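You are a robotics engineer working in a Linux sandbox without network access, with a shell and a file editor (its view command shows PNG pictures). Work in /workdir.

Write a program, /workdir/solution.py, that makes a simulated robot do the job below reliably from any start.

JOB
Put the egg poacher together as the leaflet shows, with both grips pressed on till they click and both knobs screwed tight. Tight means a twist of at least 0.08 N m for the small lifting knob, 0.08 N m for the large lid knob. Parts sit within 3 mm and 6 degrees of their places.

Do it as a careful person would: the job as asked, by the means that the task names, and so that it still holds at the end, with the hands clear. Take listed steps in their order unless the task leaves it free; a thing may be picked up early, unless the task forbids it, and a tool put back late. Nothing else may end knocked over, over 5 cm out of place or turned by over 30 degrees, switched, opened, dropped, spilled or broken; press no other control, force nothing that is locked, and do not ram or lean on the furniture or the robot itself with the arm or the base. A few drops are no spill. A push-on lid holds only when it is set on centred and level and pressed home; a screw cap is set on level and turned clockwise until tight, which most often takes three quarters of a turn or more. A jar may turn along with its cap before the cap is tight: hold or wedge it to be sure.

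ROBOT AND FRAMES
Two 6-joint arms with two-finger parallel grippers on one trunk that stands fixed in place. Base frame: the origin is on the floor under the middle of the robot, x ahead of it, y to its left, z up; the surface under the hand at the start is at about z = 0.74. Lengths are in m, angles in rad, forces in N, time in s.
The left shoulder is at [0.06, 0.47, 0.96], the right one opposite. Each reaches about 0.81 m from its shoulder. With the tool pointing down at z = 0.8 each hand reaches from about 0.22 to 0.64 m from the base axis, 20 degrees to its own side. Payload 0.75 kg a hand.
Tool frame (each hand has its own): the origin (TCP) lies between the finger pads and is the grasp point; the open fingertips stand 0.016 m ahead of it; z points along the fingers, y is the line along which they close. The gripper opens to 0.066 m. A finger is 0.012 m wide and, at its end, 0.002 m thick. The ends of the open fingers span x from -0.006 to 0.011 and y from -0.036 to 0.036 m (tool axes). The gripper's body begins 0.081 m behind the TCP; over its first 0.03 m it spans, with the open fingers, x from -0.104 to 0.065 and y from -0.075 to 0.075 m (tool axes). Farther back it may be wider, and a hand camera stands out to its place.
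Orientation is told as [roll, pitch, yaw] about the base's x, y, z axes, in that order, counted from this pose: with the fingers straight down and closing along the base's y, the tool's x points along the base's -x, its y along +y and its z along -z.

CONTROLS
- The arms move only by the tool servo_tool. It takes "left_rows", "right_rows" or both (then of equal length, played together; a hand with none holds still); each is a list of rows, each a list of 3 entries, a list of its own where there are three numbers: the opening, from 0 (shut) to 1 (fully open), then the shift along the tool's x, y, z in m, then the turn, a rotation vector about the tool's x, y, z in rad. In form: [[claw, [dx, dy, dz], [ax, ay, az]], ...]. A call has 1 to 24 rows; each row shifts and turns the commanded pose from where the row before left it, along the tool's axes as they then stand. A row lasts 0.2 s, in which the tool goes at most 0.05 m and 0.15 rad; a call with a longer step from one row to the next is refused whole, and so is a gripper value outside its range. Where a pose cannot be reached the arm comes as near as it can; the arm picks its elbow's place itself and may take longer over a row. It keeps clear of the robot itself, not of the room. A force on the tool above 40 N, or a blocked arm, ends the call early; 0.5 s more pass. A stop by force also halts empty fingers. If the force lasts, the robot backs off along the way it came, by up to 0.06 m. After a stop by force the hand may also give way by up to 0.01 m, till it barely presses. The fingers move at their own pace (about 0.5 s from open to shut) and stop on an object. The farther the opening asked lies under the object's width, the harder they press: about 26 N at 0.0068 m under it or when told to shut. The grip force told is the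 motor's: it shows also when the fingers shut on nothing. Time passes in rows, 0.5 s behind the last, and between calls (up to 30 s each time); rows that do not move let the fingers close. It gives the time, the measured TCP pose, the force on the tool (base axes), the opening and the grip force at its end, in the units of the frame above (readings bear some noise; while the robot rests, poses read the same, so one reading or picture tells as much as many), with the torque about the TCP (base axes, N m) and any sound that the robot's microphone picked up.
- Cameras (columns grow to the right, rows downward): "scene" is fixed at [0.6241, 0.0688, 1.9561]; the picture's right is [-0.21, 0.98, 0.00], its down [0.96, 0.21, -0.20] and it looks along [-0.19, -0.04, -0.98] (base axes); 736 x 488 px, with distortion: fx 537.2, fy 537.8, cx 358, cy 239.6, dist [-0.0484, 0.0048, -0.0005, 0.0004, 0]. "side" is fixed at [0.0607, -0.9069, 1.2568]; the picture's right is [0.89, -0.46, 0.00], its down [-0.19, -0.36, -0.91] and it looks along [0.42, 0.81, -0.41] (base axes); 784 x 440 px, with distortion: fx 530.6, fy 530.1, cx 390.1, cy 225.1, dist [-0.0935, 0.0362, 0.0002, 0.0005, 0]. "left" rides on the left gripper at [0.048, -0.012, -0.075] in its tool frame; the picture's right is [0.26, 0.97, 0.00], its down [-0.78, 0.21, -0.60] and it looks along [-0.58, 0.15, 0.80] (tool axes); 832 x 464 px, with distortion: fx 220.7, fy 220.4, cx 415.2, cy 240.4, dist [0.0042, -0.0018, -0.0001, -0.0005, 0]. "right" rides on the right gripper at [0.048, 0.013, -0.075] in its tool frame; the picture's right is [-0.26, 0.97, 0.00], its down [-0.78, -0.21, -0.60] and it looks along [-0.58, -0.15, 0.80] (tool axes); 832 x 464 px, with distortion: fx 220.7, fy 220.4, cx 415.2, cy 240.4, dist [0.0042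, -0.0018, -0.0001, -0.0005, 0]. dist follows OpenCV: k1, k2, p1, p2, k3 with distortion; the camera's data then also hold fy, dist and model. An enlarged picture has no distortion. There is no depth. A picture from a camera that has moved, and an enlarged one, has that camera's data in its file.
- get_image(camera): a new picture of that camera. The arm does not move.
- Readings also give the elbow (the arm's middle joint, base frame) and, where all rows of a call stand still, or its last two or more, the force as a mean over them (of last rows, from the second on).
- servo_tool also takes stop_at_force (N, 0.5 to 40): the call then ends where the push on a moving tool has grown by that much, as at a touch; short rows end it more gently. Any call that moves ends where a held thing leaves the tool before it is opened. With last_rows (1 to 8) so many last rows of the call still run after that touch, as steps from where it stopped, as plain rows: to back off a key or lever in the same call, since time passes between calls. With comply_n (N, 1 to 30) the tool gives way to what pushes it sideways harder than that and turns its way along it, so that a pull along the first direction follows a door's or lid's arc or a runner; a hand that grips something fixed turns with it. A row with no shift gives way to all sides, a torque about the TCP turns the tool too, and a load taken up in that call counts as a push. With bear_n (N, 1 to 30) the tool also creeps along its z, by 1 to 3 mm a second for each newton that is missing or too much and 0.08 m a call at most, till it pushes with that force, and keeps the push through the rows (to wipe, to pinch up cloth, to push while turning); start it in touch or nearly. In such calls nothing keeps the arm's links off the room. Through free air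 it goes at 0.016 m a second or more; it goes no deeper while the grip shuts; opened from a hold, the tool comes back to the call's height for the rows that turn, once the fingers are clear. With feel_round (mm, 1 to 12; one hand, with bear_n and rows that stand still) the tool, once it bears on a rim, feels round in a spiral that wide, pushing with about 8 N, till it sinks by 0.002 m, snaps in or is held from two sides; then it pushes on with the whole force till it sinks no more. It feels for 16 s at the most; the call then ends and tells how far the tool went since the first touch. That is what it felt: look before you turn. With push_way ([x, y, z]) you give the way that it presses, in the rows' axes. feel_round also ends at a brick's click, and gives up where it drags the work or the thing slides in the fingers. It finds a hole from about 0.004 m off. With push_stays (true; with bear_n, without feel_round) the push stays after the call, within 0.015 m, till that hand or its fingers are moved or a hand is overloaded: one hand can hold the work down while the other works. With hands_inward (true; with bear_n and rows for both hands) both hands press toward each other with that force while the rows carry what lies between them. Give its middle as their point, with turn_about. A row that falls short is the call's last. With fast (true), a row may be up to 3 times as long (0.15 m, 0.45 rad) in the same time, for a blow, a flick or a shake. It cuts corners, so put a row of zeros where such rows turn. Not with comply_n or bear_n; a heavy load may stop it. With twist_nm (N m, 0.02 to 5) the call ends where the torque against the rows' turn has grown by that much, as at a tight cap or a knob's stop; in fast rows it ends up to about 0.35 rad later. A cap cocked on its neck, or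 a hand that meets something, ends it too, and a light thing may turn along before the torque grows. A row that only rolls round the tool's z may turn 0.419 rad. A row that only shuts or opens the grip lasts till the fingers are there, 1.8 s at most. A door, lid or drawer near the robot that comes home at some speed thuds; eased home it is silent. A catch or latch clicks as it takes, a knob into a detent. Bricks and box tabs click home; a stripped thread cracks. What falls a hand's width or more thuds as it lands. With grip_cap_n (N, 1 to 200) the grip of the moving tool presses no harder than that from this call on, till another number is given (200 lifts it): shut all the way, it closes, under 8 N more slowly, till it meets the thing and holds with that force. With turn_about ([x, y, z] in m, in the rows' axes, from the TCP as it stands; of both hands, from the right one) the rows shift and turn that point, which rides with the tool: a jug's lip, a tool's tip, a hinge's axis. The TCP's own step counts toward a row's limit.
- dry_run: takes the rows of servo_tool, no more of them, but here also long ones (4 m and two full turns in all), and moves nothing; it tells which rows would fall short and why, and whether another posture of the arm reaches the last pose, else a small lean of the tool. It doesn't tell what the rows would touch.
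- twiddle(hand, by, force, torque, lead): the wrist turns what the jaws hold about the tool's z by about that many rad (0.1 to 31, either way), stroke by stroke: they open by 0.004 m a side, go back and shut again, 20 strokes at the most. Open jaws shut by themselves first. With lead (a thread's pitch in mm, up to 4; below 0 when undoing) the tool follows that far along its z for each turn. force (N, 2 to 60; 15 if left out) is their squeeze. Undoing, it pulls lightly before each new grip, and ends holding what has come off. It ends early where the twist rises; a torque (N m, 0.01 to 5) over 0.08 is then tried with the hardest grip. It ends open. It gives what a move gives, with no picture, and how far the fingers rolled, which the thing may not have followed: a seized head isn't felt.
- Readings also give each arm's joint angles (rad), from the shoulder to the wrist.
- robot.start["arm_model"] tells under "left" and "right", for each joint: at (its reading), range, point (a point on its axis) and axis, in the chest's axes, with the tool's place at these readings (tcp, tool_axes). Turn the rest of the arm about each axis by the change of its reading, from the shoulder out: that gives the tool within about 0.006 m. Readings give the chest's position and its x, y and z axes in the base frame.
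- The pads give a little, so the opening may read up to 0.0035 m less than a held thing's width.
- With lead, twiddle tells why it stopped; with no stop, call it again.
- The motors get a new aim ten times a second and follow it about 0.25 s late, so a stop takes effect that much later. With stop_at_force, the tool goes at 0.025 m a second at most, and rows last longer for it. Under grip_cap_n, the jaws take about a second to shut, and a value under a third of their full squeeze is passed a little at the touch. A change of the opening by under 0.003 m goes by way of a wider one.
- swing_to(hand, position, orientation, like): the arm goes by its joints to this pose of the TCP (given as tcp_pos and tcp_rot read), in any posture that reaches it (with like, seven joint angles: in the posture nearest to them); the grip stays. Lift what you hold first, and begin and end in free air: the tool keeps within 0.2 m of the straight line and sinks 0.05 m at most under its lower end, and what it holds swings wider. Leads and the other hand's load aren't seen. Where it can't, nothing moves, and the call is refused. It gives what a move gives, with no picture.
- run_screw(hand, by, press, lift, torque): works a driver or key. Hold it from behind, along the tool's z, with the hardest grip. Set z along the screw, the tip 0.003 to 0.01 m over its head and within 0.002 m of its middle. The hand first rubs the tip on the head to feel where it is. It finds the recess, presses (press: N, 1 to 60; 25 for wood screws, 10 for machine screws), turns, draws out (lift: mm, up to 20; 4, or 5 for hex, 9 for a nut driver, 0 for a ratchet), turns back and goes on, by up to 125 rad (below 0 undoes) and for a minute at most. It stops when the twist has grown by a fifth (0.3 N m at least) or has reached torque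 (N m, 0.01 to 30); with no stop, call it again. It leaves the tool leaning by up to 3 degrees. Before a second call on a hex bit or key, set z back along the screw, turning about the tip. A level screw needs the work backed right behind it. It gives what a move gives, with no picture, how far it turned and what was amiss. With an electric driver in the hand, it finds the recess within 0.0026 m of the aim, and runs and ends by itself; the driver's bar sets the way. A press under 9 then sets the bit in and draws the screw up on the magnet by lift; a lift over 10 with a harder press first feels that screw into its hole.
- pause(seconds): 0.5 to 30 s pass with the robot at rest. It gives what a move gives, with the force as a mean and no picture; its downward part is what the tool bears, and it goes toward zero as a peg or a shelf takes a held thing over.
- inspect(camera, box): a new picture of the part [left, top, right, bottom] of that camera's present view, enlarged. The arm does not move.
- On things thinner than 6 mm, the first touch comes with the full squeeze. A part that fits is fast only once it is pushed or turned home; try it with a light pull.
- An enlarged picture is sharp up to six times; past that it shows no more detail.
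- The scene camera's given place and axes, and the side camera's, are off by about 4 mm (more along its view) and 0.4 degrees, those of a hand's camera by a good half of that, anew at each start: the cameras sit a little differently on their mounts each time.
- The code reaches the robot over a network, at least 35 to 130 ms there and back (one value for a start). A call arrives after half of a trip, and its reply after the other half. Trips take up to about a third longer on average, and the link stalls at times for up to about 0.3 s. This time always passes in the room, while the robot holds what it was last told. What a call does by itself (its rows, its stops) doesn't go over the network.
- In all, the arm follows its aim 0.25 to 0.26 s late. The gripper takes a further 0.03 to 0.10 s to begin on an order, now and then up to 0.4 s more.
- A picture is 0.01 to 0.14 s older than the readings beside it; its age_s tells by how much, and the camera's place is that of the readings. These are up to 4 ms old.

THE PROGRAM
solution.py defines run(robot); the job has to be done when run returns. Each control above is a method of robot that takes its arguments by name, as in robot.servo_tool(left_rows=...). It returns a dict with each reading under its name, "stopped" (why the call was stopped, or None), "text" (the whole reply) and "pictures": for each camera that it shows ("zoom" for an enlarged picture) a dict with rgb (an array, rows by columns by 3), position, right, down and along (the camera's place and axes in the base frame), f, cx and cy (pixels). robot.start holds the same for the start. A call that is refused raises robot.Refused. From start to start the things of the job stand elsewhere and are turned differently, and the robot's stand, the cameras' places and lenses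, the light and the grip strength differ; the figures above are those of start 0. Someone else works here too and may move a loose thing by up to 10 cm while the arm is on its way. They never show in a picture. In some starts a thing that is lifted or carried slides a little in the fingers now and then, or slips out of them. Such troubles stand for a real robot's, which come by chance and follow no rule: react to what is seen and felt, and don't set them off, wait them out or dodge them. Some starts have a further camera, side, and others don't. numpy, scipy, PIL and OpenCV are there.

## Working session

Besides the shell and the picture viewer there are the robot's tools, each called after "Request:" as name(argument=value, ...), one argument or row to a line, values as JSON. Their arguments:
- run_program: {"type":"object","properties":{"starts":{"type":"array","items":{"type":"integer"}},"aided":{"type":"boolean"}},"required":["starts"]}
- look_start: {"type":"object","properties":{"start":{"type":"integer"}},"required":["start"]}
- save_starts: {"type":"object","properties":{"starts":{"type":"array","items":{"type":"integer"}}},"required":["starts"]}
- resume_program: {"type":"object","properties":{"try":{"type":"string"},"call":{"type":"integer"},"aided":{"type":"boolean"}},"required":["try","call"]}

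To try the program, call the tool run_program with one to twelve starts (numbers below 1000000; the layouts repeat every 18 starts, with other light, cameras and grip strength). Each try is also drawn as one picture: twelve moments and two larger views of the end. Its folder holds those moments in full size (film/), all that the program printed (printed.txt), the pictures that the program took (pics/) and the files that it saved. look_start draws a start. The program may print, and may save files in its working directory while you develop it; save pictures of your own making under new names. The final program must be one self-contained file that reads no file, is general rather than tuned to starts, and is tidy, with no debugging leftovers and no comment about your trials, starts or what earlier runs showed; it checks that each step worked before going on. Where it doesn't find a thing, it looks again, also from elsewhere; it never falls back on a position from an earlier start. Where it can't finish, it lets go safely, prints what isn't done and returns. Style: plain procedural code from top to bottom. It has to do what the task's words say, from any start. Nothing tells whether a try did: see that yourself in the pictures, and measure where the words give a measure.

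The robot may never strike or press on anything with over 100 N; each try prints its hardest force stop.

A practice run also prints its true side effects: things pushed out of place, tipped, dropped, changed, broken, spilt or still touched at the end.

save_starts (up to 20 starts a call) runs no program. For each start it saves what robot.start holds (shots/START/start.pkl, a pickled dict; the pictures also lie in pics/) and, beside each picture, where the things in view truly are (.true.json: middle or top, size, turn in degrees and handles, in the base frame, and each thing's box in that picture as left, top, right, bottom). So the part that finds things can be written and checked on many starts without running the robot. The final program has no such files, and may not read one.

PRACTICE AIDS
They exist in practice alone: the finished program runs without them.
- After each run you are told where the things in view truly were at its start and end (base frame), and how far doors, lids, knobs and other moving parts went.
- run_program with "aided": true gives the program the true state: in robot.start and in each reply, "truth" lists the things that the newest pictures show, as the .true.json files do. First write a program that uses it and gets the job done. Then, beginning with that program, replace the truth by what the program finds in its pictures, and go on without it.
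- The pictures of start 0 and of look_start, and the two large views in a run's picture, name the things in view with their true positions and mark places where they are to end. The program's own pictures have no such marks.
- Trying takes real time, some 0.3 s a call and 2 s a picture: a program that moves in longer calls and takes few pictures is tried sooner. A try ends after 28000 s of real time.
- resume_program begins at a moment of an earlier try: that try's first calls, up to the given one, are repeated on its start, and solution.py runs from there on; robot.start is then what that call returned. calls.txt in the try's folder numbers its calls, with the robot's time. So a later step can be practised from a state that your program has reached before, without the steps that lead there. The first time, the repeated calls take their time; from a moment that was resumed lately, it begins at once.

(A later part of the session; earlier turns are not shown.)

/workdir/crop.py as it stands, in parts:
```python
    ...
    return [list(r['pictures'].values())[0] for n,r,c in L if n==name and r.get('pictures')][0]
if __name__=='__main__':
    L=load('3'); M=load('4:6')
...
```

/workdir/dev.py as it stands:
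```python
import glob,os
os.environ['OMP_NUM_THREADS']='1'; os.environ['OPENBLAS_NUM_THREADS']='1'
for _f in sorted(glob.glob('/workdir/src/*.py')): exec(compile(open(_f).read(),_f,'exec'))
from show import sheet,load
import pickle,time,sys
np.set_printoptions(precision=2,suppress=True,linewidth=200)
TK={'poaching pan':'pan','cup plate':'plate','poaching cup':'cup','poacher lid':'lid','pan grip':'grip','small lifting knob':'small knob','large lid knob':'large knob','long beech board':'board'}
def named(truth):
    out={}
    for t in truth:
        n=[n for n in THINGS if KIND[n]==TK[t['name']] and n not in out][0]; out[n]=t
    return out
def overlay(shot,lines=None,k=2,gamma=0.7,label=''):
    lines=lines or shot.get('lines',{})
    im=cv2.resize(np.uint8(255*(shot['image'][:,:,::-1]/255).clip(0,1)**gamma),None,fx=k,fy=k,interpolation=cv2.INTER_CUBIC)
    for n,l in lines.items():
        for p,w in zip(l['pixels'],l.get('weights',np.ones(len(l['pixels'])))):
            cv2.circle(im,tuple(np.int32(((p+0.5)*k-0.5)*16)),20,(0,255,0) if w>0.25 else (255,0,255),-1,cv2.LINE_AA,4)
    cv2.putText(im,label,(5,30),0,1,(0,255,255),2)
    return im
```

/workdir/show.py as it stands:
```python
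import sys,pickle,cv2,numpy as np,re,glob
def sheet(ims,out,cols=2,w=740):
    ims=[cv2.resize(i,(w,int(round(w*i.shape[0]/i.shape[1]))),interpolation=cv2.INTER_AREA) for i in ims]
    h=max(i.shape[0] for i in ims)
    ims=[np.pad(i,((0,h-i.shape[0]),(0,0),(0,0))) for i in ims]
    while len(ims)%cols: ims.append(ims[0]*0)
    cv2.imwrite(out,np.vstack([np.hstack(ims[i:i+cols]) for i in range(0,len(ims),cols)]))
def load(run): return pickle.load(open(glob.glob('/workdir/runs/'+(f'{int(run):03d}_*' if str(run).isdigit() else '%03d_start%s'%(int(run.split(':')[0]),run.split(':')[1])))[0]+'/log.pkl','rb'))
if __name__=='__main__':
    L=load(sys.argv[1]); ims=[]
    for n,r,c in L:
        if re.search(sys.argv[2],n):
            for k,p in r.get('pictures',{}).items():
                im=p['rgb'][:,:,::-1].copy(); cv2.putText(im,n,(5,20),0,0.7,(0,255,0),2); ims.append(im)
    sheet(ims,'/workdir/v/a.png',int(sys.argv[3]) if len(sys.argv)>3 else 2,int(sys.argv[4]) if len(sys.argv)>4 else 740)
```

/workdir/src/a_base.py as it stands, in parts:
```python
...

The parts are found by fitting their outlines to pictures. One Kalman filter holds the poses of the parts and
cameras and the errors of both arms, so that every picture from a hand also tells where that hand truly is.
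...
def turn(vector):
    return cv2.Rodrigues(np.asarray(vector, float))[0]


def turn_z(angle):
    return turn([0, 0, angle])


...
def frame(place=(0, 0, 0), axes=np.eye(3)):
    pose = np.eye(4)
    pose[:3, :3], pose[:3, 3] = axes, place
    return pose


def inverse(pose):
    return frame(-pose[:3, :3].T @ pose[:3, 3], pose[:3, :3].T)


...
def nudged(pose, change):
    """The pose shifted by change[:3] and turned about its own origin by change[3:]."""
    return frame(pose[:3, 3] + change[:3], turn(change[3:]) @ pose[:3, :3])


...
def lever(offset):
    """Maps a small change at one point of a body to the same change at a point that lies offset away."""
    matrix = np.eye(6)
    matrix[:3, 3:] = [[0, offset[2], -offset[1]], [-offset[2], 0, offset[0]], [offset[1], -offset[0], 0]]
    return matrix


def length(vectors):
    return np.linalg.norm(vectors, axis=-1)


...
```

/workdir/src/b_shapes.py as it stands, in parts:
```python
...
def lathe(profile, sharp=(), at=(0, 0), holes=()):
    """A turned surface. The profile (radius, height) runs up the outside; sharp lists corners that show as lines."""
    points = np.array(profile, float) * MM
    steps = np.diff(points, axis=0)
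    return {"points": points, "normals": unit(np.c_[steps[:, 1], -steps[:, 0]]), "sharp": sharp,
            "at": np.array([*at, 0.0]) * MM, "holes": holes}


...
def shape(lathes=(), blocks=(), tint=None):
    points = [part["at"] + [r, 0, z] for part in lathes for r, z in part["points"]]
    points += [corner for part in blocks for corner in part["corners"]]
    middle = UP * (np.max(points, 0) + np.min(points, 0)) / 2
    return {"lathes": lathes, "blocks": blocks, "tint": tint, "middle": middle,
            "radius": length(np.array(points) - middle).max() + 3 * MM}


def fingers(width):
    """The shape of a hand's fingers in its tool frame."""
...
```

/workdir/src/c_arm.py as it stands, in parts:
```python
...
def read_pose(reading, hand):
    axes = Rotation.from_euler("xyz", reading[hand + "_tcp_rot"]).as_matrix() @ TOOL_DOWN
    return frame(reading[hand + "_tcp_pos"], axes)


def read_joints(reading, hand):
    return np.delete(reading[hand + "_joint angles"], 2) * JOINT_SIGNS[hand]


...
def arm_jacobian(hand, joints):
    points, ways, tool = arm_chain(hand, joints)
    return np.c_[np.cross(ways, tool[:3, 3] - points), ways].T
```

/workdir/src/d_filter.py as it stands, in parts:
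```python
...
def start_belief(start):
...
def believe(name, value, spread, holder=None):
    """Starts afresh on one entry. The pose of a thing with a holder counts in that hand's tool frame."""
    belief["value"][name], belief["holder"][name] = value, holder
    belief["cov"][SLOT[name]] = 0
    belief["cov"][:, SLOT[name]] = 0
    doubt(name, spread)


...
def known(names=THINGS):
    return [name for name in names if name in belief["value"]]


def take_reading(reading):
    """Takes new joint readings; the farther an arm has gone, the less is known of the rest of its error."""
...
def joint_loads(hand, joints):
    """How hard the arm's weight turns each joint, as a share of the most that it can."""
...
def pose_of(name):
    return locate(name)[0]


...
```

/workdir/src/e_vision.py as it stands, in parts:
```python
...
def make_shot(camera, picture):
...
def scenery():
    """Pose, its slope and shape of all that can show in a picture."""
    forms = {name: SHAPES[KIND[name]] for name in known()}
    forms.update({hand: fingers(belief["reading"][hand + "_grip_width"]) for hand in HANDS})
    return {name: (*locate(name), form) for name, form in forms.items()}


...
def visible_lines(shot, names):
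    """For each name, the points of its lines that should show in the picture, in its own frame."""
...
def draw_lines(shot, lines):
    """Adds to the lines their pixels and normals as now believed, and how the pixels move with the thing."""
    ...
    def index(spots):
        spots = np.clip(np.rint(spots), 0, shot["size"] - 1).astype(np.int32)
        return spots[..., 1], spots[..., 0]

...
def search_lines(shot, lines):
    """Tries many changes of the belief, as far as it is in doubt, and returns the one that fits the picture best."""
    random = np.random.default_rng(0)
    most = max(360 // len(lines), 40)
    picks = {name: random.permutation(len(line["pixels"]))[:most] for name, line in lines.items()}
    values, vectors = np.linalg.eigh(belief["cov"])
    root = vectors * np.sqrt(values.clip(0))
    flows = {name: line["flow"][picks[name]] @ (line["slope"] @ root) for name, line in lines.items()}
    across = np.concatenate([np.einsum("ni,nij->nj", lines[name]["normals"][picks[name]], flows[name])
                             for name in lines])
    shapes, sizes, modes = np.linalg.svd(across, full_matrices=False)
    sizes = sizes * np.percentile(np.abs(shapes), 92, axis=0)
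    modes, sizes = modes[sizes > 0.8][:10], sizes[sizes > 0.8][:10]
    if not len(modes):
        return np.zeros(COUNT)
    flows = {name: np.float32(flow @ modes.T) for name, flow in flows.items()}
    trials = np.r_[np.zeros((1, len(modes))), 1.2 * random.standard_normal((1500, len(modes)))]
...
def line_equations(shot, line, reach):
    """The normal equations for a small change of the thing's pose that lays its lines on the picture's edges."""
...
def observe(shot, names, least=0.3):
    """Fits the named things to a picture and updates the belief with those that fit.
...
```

View /workdir/v/a.png

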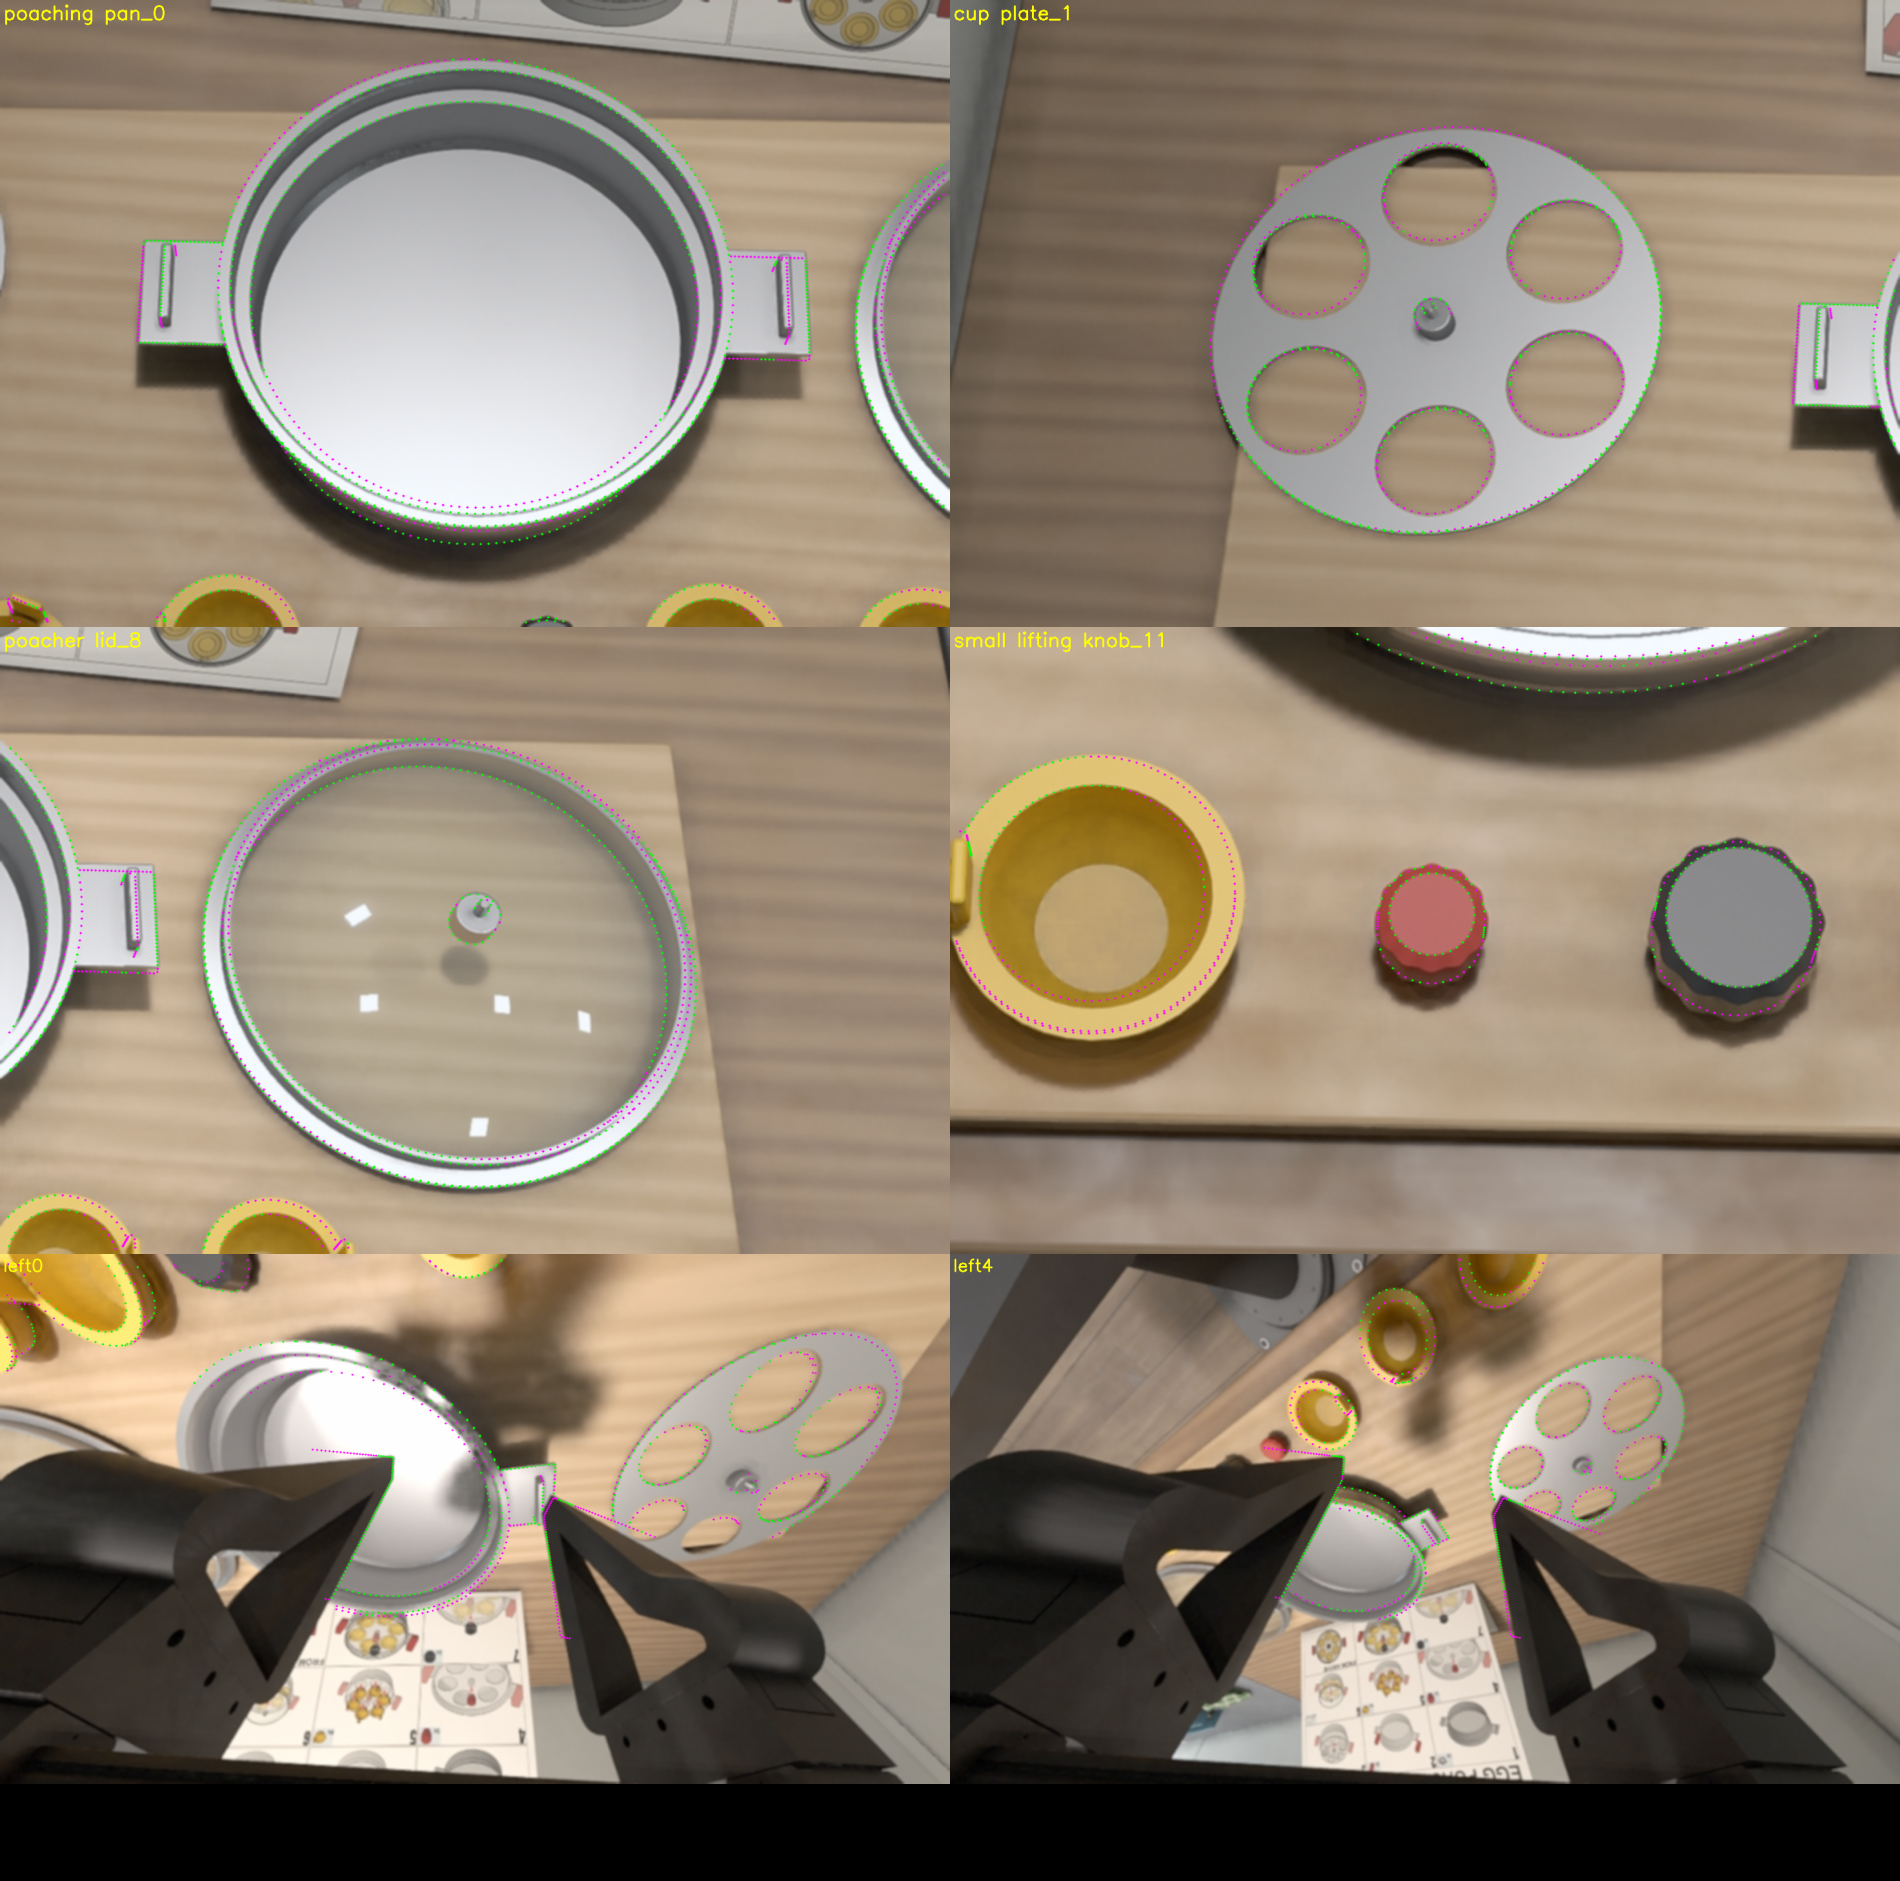

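```bash
cd /workdir; cat > ba.py <<'E'
import dev
from dev import *
D=dict(pb=108,pw=112,pwz=4,pu=120,puz=46,po=124,poz=62,pi=118,pl=109,plz=48,pf=105,pfz=3,pfz2=7,earz=47,eart=3,earw=54,earx=163,tx=149,tt=5,tl=40,tz=59,
 ar=115.5,at=2,hr=29.7,hR=77,ab=9,abz=14,ast=3,atop=25,
 li=113,lo=124,lz0=8,lz1=10,lb=117,lbi=114,lbz=22,ls=116,lr=11,lrz0=47,lrz1=59,lst=3,ltop=70,
 c0=15,c1=22,c2=27,c3=29,co=35,cz0=28,cz=30,ci=27.5,cf=16,cfz=2,bx=31.5,bt=3,bw=20,bz=48,
 gw=26,gl=70,gh=22,gr=3,s0=9,s0z=7,s1=12.6,s1z=11,s2z=23,s3=10,sz=26,k0=11,k0z=7,k1=19.4,k1z=12,k2z=25,k3=17,kz=28,
 fx0=-24,fx1=-4.5,fx2=16,fx3=5,fy0=4.5,fy1=0,fy2=21,fy3=1,fz=17)
D={k:float(v) for k,v in D.items()}; D0=dict(D)
FIX=dict(po=.1,lo=.1,co=.1,bz=.2,atop=.2,ltop=.2,sz=.1,kz=.1,gh=.1,fz=1,fy1=.3)
def shapes(d):
    globals().update({'_'+k:v for k,v in d.items()})
    H=[(_hR*np.cos(a),_hR*np.sin(a)) for a in np.radians(range(30,360,60))]
    return {'pan':shape([lathe([(0,0),(_pb,0),(_pw,_pwz),(_pw,_puz-2),(_pu,_puz),(_pu,_poz-1),(_po,_poz),(_po,64),(_pi,64),(_pi-1,_plz),(_pl,_plz),(_pl,_pfz2),(_pf,_pfz),(0,_pfz)],sharp=(7,8,10))],
      [p for s in(-1,1) for p in(box((s*(_earx-23),0,_earz-_eart/2),(46,_earw,_eart),0.6),box((s*_tx,0,_tz-7),(_tt,_tl,14),0.8))]),
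    'plate':shape([lathe([(0,0),(_ar,0),(_ar,_at),(_ab,_at),(_ab,_abz-1),(_ab-1,_abz),(_ast,_abz),(_ast,_atop-1),(_ast-1,_atop),(0,_atop)],sharp=(2,),holes=H)]+[lathe([(_hr+.1,_at),(_hr,_at),(_hr,0),(_hr+.1,0)],sharp=(1,),at=a) for a in H]),
    'lid':shape([lathe([(_li,0),(_ls,0),(_ls,_lz0),(_lo,_lz0),(_lo,_lz1),(_lb,_lz1+2),(_lb,_lbz),(_lbi,_lbz),(_li,0),(_ls,0)],sharp=(4,6,7)),lathe([(0,_lrz0),(_lr,_lrz0),(_lr,_lrz1-1),(_lr-1,_lrz1),(_lst,_lrz1),(_lst,_ltop-1),(_lst-1,_ltop),(0,_ltop)])]),
    'cup':shape([lathe([(0,0),(_c0,0),(_c1,6),(_c2,17),(_c3,_cz0),(_co,_cz0),(_co,_cz),(_ci,_cz),(25,17),(20,7),(_cf,_cfz),(0,_cfz)],sharp=(6,7))],[box((_bx,0,_bz-9.5),(_bt,_bw,19),1)],'yellow'),
    'grip':shape(blocks=[box((0,0,_gh/2),(_gw,_gl,_gh),_gr)],tint='red'),
    'small knob':shape([lathe([(0,0),(_s0,0),(_s0,_s0z),(_s1,_s1z),(_s1,_s2z),(_s3,_sz),(0,_sz)],sharp=(5,))],tint='red'),
    'large knob':shape([lathe([(0,0),(_k0,0),(_k0,_k0z),(_k1,_k1z),(_k1,_k2z),(_k3,_kz),(0,_kz)],sharp=(5,))]),
    'blade':[(_fx0,_fy0,-28),(_fx1,_fy1,_fz),(_fx0,_fy2,-28),(_fx1,_fy3,_fz),(_fx2,_fy0,-28),(_fx3,_fy1,_fz),(_fx2,_fy2,-28),(_fx3,_fy3,_fz)]}
def owner(k):
    return 'pan' if k[0] in 'pet' else 'plate' if k[0] in 'ah' else 'lid' if k[0]=='l' else 'cup' if k[0] in 'cb' else 'grip' if k[0]=='g' else 'small knob' if k[0]=='s' else 'large knob' if k[0]=='k' else 'blade'
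def use(d):
    s=shapes(d); dev.FINGER_BLADE=s.pop('blade'); SHAPES.update(s); dev.HOLE_RADIUS=d['hr']
def truthpose(t):
    R=turn_z(t['yaw']*DEG)@turn([0,np.pi/2*(t['tilt']==90),0]); loose=0<t['tilt']<80
    return frame(np.array(t['centre'])-R@UP*t['size'][2]/2,R),np.array([.4*MM+loose*4*MM]*2+[(3 if loose else 0.15)*MM]+[(5 if loose else 0.05)*DEG]*2+[.4*DEG])
def track():
    V=[]; X={}; PR={}
    for run in('3','4:5','4:6','4:0'):
        L=load(run); st=L[0][1]
        for n,t in named(st['truth']).items():
            if n!='board':
                T,s=truthpose(t)
                if t['tilt']==0: T[2,3]=t['foot_top_z'][0]
                PR[run,n]=(T,s)
        for cam in('side','scene'):
            st2=dict(st); st2['pictures']=dict(st['pictures'],scene=st['pictures'][cam]); start_belief(st2)
            PR[run,cam]=(belief['value']['scene'],np.array([6*MM]*3+[.5*DEG]*3))
            for h in HANDS: PR[run,h]=(belief['value'][h+' camera'],np.array([2.5*MM]*3+[.25*DEG]*3))
            for n in THINGS[1:]: believe(n,PR[run,n][0],PR[run,n][1]*2)
            for i,(n,r,c) in enumerate(L[1:]):
                if 'cam' not in r: take_reading(r); continue
                if (r['cam']=='side')!=(cam=='side') or 'hand' in n: continue
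                p=list(r['pictures'].values())[0]; c='scene' if cam=='side' else r['cam']
                fit=observe(make_shot(c,p),known()+([c] if c in HANDS else []))
                key=(run,cam) if c=='scene' else (run,n); X[key]=pose_of(c if c=='scene' else c+' camera')
                p=dict(p,rgb=cv2.imencode('.png',p['rgb'])[1])
                V.append((run,n,c,key,p,{k:v for k,v in belief['reading'].items() if k!='pictures'}))
            for n in THINGS[1:]: X[run,n]=belief['value'][n]
            for h in HANDS: X[run,h]=belief['value'][h+' camera']
    return V,X,PR
rec={}; old=dev.shape_lines
def sl(form,eye,spacing):
    out=old(form,eye,spacing); rec[len(rec)]=(eye,spacing,out[0]); return out
def setview(v,X):
    run,n,c,key,p,reading=v
    belief['reading']=reading
    for h in HANDS: belief['joints'][h]=read_joints(reading,h); belief['value'][h]=np.zeros(18); belief['value'][h+' camera']=X[run,h]
    for t in THINGS[1:]: believe(t,X[run,t],np.zeros(6))
    belief['value']['base']=np.eye(4)
    if c=='scene': belief['value']['scene']=X[key]
    else: belief['value']['base']=X[key]@inverse(pose_of(c+' camera'))
    return make_shot(c,dict(p,rgb=cv2.imdecode(p['rgb'],1)))
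def iterate(V,X,PR,reach):
    keys=list(D); idx={k:len(keys)+6*i for i,k in enumerate(X)}; N=len(keys)+6*len(X)
    H=np.zeros((N,N)); g=np.zeros(N); use(D); P={k:shapes(dict(D,**{k:D[k]+1e-4})) for k in keys}; fits={}
    for v in V:
        run,n,c,key,p,reading=v; shot=setview(v,X); names=THINGS[1:]+([c] if c in HANDS else [])
        rec.clear(); dev.shape_lines=sl; lines=visible_lines(shot,names); dev.shape_lines=old; draw_lines(shot,lines)
        for t,l in lines.items():
            line_equations(shot,l,reach); kind=KIND.get(t,'blade'); fits.setdefault(kind,[]).append(l['fit'])
            if l['fit']<0.3: continue
            eye,spacing,pts=rec[names.index(t)]; keep=[np.argmin(length(pts-q)) for q in l['points']]
            rows=np.einsum('ni,nij->nj',l['normals'],l['flow']); T=pose_of(t); cols=[]; ii=[]
            for k in keys:
                if owner(k)!=kind: continue
                if kind=='blade': b=dev.FINGER_BLADE; dev.FINGER_BLADE=P[k]['blade']; form=fingers(reading[t+'_grip_width']); dev.FINGER_BLADE=b
                else: form=P[k][kind]
                q=old(form,eye,spacing)[0]
                if len(q)==len(pts): cols.append(np.sum(rows[:,:3]*(((q-pts)[keep]/1e-4).clip(-3e-3,3e-3)@T[:3,:3].T),1)); ii.append(keys.index(k))
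            J=np.array(cols).T.reshape(len(rows),-1); Jc=-rows@lever(T[:3,3]-X[key][:3,3])
            if kind=='blade': J=np.c_[J,Jc@np.kron(np.eye(2),T[:3,:3])]; ii+=range(idx[run,t],idx[run,t]+6)
            else: J=np.c_[J,rows,Jc]; ii+=[*range(idx[run,t],idx[run,t]+6),*range(idx[key],idx[key]+6)]
            w=l['weights']/0.25/3*(0.1 if kind=='blade' else 3 if c=='scene' else 1)
            H[np.ix_(ii,ii)]+=J.T@(w[:,None]*J); g[ii]+=J.T@(w*l['misses'])
    for i,k in enumerate(keys): s=FIX.get(k,2.); H[i,i]+=1/s**2; g[i]+=(D0[k]-D[k])/s**2
    for k,i in idx.items():
        T,s=PR.get(k,(X[k],np.array([5*MM]*3+[DEG]*3))); H[i:i+6,i:i+6]+=np.diag(1/s**2); g[i:i+6]+=gap(X[k],T)/s**2
    C=np.linalg.inv(H); d=C@g
    for i,k in enumerate(keys): D[k]+=d[i]
    for k,i in idx.items(): X[k]=nudged(X[k],d[i:i+6])
    print({k:round(float(np.mean(v)),2) for k,v in fits.items()},flush=True)
    return {k:C[i:i+6,i:i+6].copy() for k,i in idx.items()},np.sqrt(np.diag(C))
if __name__=='__main__':
    if os.path.exists('ba.pkl'): D.update(pickle.load(open('ba.pkl','rb'))[3])
    for rep in range(int(sys.argv[1])):
        use(D); V,X,PR=track()
        for reach in(5,4,3,2.5,2.5): C,sd=iterate(V,X,PR,reach)
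    print(' '.join('%s=%.2f(%.1f)'%(k,v,s) for (k,v),s in zip(D.items(),sd)))
    pickle.dump((V,X,PR,D,C),open('ba.pkl','wb'))
E
time python3 ba.py 1
```

```text
{'pan': 0.61, 'plate': 0.79, 'lid': 0.55, 'small knob': 0.7, 'large knob': 0.6, 'grip': 0.73, 'cup': 0.81, 'blade': 0.75}
{'pan': 0.74, 'plate': 0.91, 'lid': 0.63, 'small knob': 0.76, 'large knob': 0.71, 'grip': 0.74, 'cup': 0.85, 'blade': 0.92}
{'pan': 0.82, 'plate': 0.93, 'lid': 0.7, 'small knob': 0.77, 'large knob': 0.77, 'grip': 0.75, 'cup': 0.89, 'blade': 0.93}
{'pan': 0.84, 'plate': 0.93, 'lid': 0.73, 'small knob': 0.78, 'large knob': 0.79, 'grip': 0.75, 'cup': 0.91, 'blade': 0.94}
{'pan': 0.85, 'plate': 0.93, 'lid': 0.75, 'small knob': 0.77, 'large knob': 0.79, 'grip': 0.75, 'cup': 0.9, 'blade': 0.94}
pb=106.49(0.0) pw=112.59(0.0) pwz=6.26(0.1) pu=119.83(0.0) puz=45.01(0.0) po=123.97(0.0) poz=64.00(0.0) pi=118.85(0.0) pl=109.57(0.0) plz=48.63(0.0) pf=105.00(2.0) pfz=3.00(2.0) pfz2=7.00(2.0) earz=51.81(0.0) eart=3.67(0.1) earw=53.79(0.0) earx=161.97(0.0) tx=149.55(0.0) tt=5.18(0.0) tl=39.72(0.0) tz=61.62(0.0) ar=115.25(0.0) at=2.87(0.0) hr=30.38(0.0) hR=75.97(0.0) ab=9.70(0.0) abz=15.24(0.1) ast=2.92(0.0) atop=24.89(0.1) li=113.05(0.0) lo=123.91(0.0) lz0=9.52(0.0) lz1=9.59(0.0) lb=115.70(0.0) lbi=112.64(0.0) lbz=21.30(0.0) ls=116.31(0.1) lr=10.74(0.0) lrz0=48.23(0.0) lrz1=60.85(0.1) lst=2.90(0.0) ltop=69.71(0.1) c0=16.71(0.0) c1=23.32(0.0) c2=27.97(0.0) c3=28.91(0.2) co=34.91(0.0) cz0=27.41(0.0) cz=29.14(0.0) ci=27.37(0.0) cf=16.00(2.0) cfz=2.00(2.0) bx=30.98(0.0) bt=3.64(0.0) bw=15.73(0.0) bz=47.83(0.0) gw=25.97(0.0) gl=70.09(0.0) gh=21.97(0.0) gr=4.32(0.1) s0=8.98(0.0) s0z=4.55(0.1) s1=13.03(0.0) s1z=10.24(0.1) s2z=23.07(0.1) s3=9.99(0.0) sz=26.11(0.0) k0=10.56(0.2) k0z=7.00(2.0) k1=20.00(0.0) k1z=10.40(0.1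) k2z=24.79(0.1) k3=17.01(0.0) kz=28.07(0.1) fx0=-20.33(0.7) fx1=-3.59(0.7) fx2=16.39(0.7) fx3=6.30(0.7) fy0=4.58(0.1) fy1=-0.02(0.0) fy2=19.79(0.6) fy3=1.90(0.1) fz=18.90(0.3)
real	6m48.515s
user	6m46.596s
sys	0m1.319s
```

```bash
cd /workdir; cat > t2.py <<'E'
from ba import *
V,X,PR,DD,C=pickle.load(open('ba.pkl','rb')); use(DD); start_belief(pickle.load(open('shots/0/start.pkl','rb')))
ims=[]
for v in V:
    if v[0]=='3' and v[1] in('earR_side','lidstud_side','poaching cup_7_side','poacher lid_8_side'):
        shot=setview(v,X); l=visible_lines(shot,THINGS[1:]); draw_lines(shot,l); [line_equations(shot,x,2.5) for x in l.values()]; ims.append(overlay(shot,l))
sheet(ims,'v/a.png',2,900)
E
python3 t2.py; cat > t3.py <<'E'
from dev import *
from scipy.optimize import least_squares
V,X,PR,DD,C=pickle.load(open('ba.pkl','rb'))
for run in('4:5','4:6','4:0'):
  print(run,'scene',gap(PR[run,'scene'][0],X[run,'scene'])/np.repeat([MM,DEG],3))
  for h in HANDS:
    print(' mount',gap(PR[run,h][0],X[run,h])/np.repeat([MM,DEG],3))
    if run!='4:6': continue
    for v in V:
        if v[0]==run and v[2]==h:
            q=read_joints(v[5],h); T=X[v[3]]@inverse(X[run,h]); Tr=read_pose(v[5],h); g=gap(Tr,T); sd=np.sqrt(np.diag(C[v[3]]))
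            if sd[:3].max()<0.3*MM and (h=='left' or '_' in v[1]): print(v[1],'q',q,'err',g/np.repeat([MM,DEG],3),'dq',np.linalg.solve(arm_jacobian(h,q),g)/DEG)
E
python3 t3.py
```

```text
4:5 scene [ 2.16 -0.98 -3.62  0.37  0.49  0.12]
 mount [-2.07  0.22  4.74 -0.08 -0.06 -0.26]
 mount [-4.93  1.31  2.94  0.22 -0.11 -0.04]
4:6 scene [-2.37 -0.1   8.74  0.11  0.16 -0.38]
 mount [ 1.84 -0.02 -2.33 -0.11  0.17  0.06]
left0 q [-0.7   0.64  1.13  0.    1.38 -0.32] err [-2.77 -3.3   4.49 -0.96 -1.78 -0.74] dq [-0.64 -1.78  2.27  0.43 -2.47  0.01]
left0_0 q [-0.69  0.67  1.11 -0.    1.38 -0.32] err [-2.39 -3.61  4.62 -0.85 -1.8  -0.68] dq [-0.66 -1.68  2.08  0.51 -2.33 -0.08]
left0_1 q [-0.7   0.64  1.13  0.    1.38 -0.31] err [-2.75 -2.93  4.75 -0.95 -1.78 -0.63] dq [-0.61 -1.84  2.33  0.44 -2.46 -0.07]
left0_2 q [-0.7   0.65  1.12 -0.    1.38 -0.32] err [-2.69 -3.28  4.51 -0.91 -1.77 -0.71] dq [-0.63 -1.75  2.23  0.44 -2.41 -0.01]
left0_3 q [-0.7   0.68  1.1  -0.    1.39 -0.31] err [-2.51 -3.45  4.34 -0.9  -1.83 -0.65] dq [-0.65 -1.75  2.28  0.5  -2.5  -0.1 ]
 mount [-1.72  2.45  0.91 -0.04  0.02  0.12]
4:0 scene [ 4.33 -3.78 -3.13 -0.2  -0.12 -0.03]
 mount [-0.16 -0.7   0.58 -0.02 -0.01 -0.17]
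 mount [-2.74 -1.74  2.51  0.12  0.07  0.19]
```

View /workdir/v/a.png

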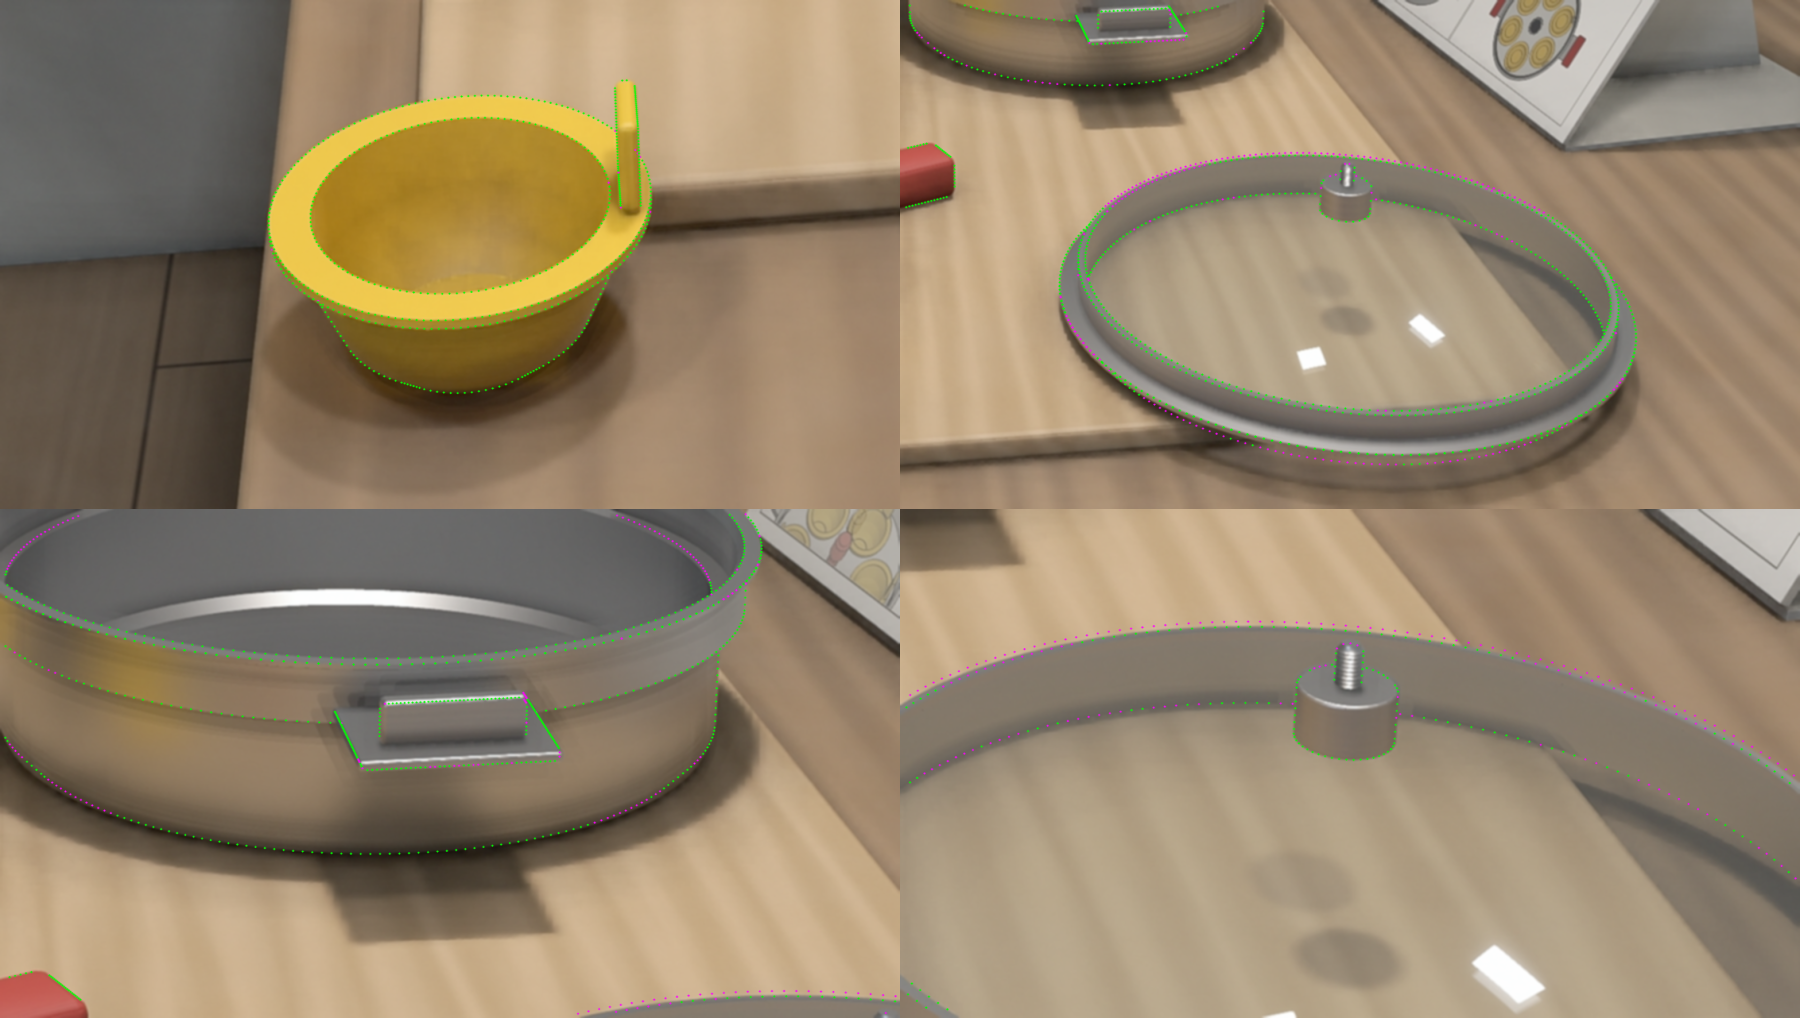

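```bash
cd /workdir; cat > t3.py <<'E'
from dev import *
from scipy.optimize import least_squares
V,X,PR,DD,C=pickle.load(open('ba.pkl','rb'))
W,Hh=300,190; rows=[]
for run in('4:5','4:6','4:0'):
  for h in HANDS:
    A=[]
    for v in V:
        if v[0]==run and v[2]==h:
            q=read_joints(v[5],h); T=X[v[3]]@inverse(X[run,h]); Tr=read_pose(v[5],h); g=gap(Tr,T); sd=np.sqrt(np.diag(C[v[3]]))
            if sd[:3].max()<0.7*MM and sd[3:].max()<0.15*DEG: A.append(np.r_[q,joint_loads(h,q),np.linalg.solve(arm_jacobian(h,q),g)/DEG])
    A=np.array(A); row=[]
    print(run,h,len(A),A[:,12:].mean(0),A[:,12:].std(0))
    for j in range(6):
        im=np.full((Hh,W,3),255,np.uint8); x=A[:,6+j] if j else A[:,0]; y=A[:,12+j]-np.median(A[:,12+j])
        for k in(-1,0,1): cv2.line(im,(0,Hh//2+k*50),(W,Hh//2+k*50),(220,220,220))
        cv2.line(im,(W//2,0),(W//2,Hh),(220,220,220)); cv2.rectangle(im,(0,0),(W,Hh),0)
        for a,b in zip(x,y): cv2.circle(im,(int(W/2+a*120),int(Hh/2-b*50)),2,(200,0,0),-1)
        row.append(im)
    rows.append(np.hstack(row))
cv2.imwrite('v/a.png',np.vstack(rows))
E
python3 t3.py
```

```text
4:5 left 36 [-0.06 -0.67  0.5   0.14 -0.54 -3.61] [0.27 0.43 0.68 0.17 0.41 0.29]
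4:5 right 36 [-0.1  -1.35  1.38  0.76 -1.42  0.12] [0.25 0.23 0.51 0.15 0.42 0.3 ]
4:6 left 38 [-0.48 -1.19  1.03  0.56 -1.54  0.11] [0.28 0.42 0.79 0.17 0.54 0.32]
4:6 right 41 [ 0.59 -0.45  0.09 -1.56 -0.05 -2.31] [0.16 0.39 0.56 0.18 0.29 0.22]
4:0 left 38 [-0.41  1.16 -2.26  1.64  3.01 -3.31] [0.34 0.41 0.66 0.16 0.36 0.44]
4:0 right 32 [ 0.97  0.08 -0.79 -2.69  1.2  -1.32] [0.32 0.6  0.78 0.36 0.33 0.61]
```

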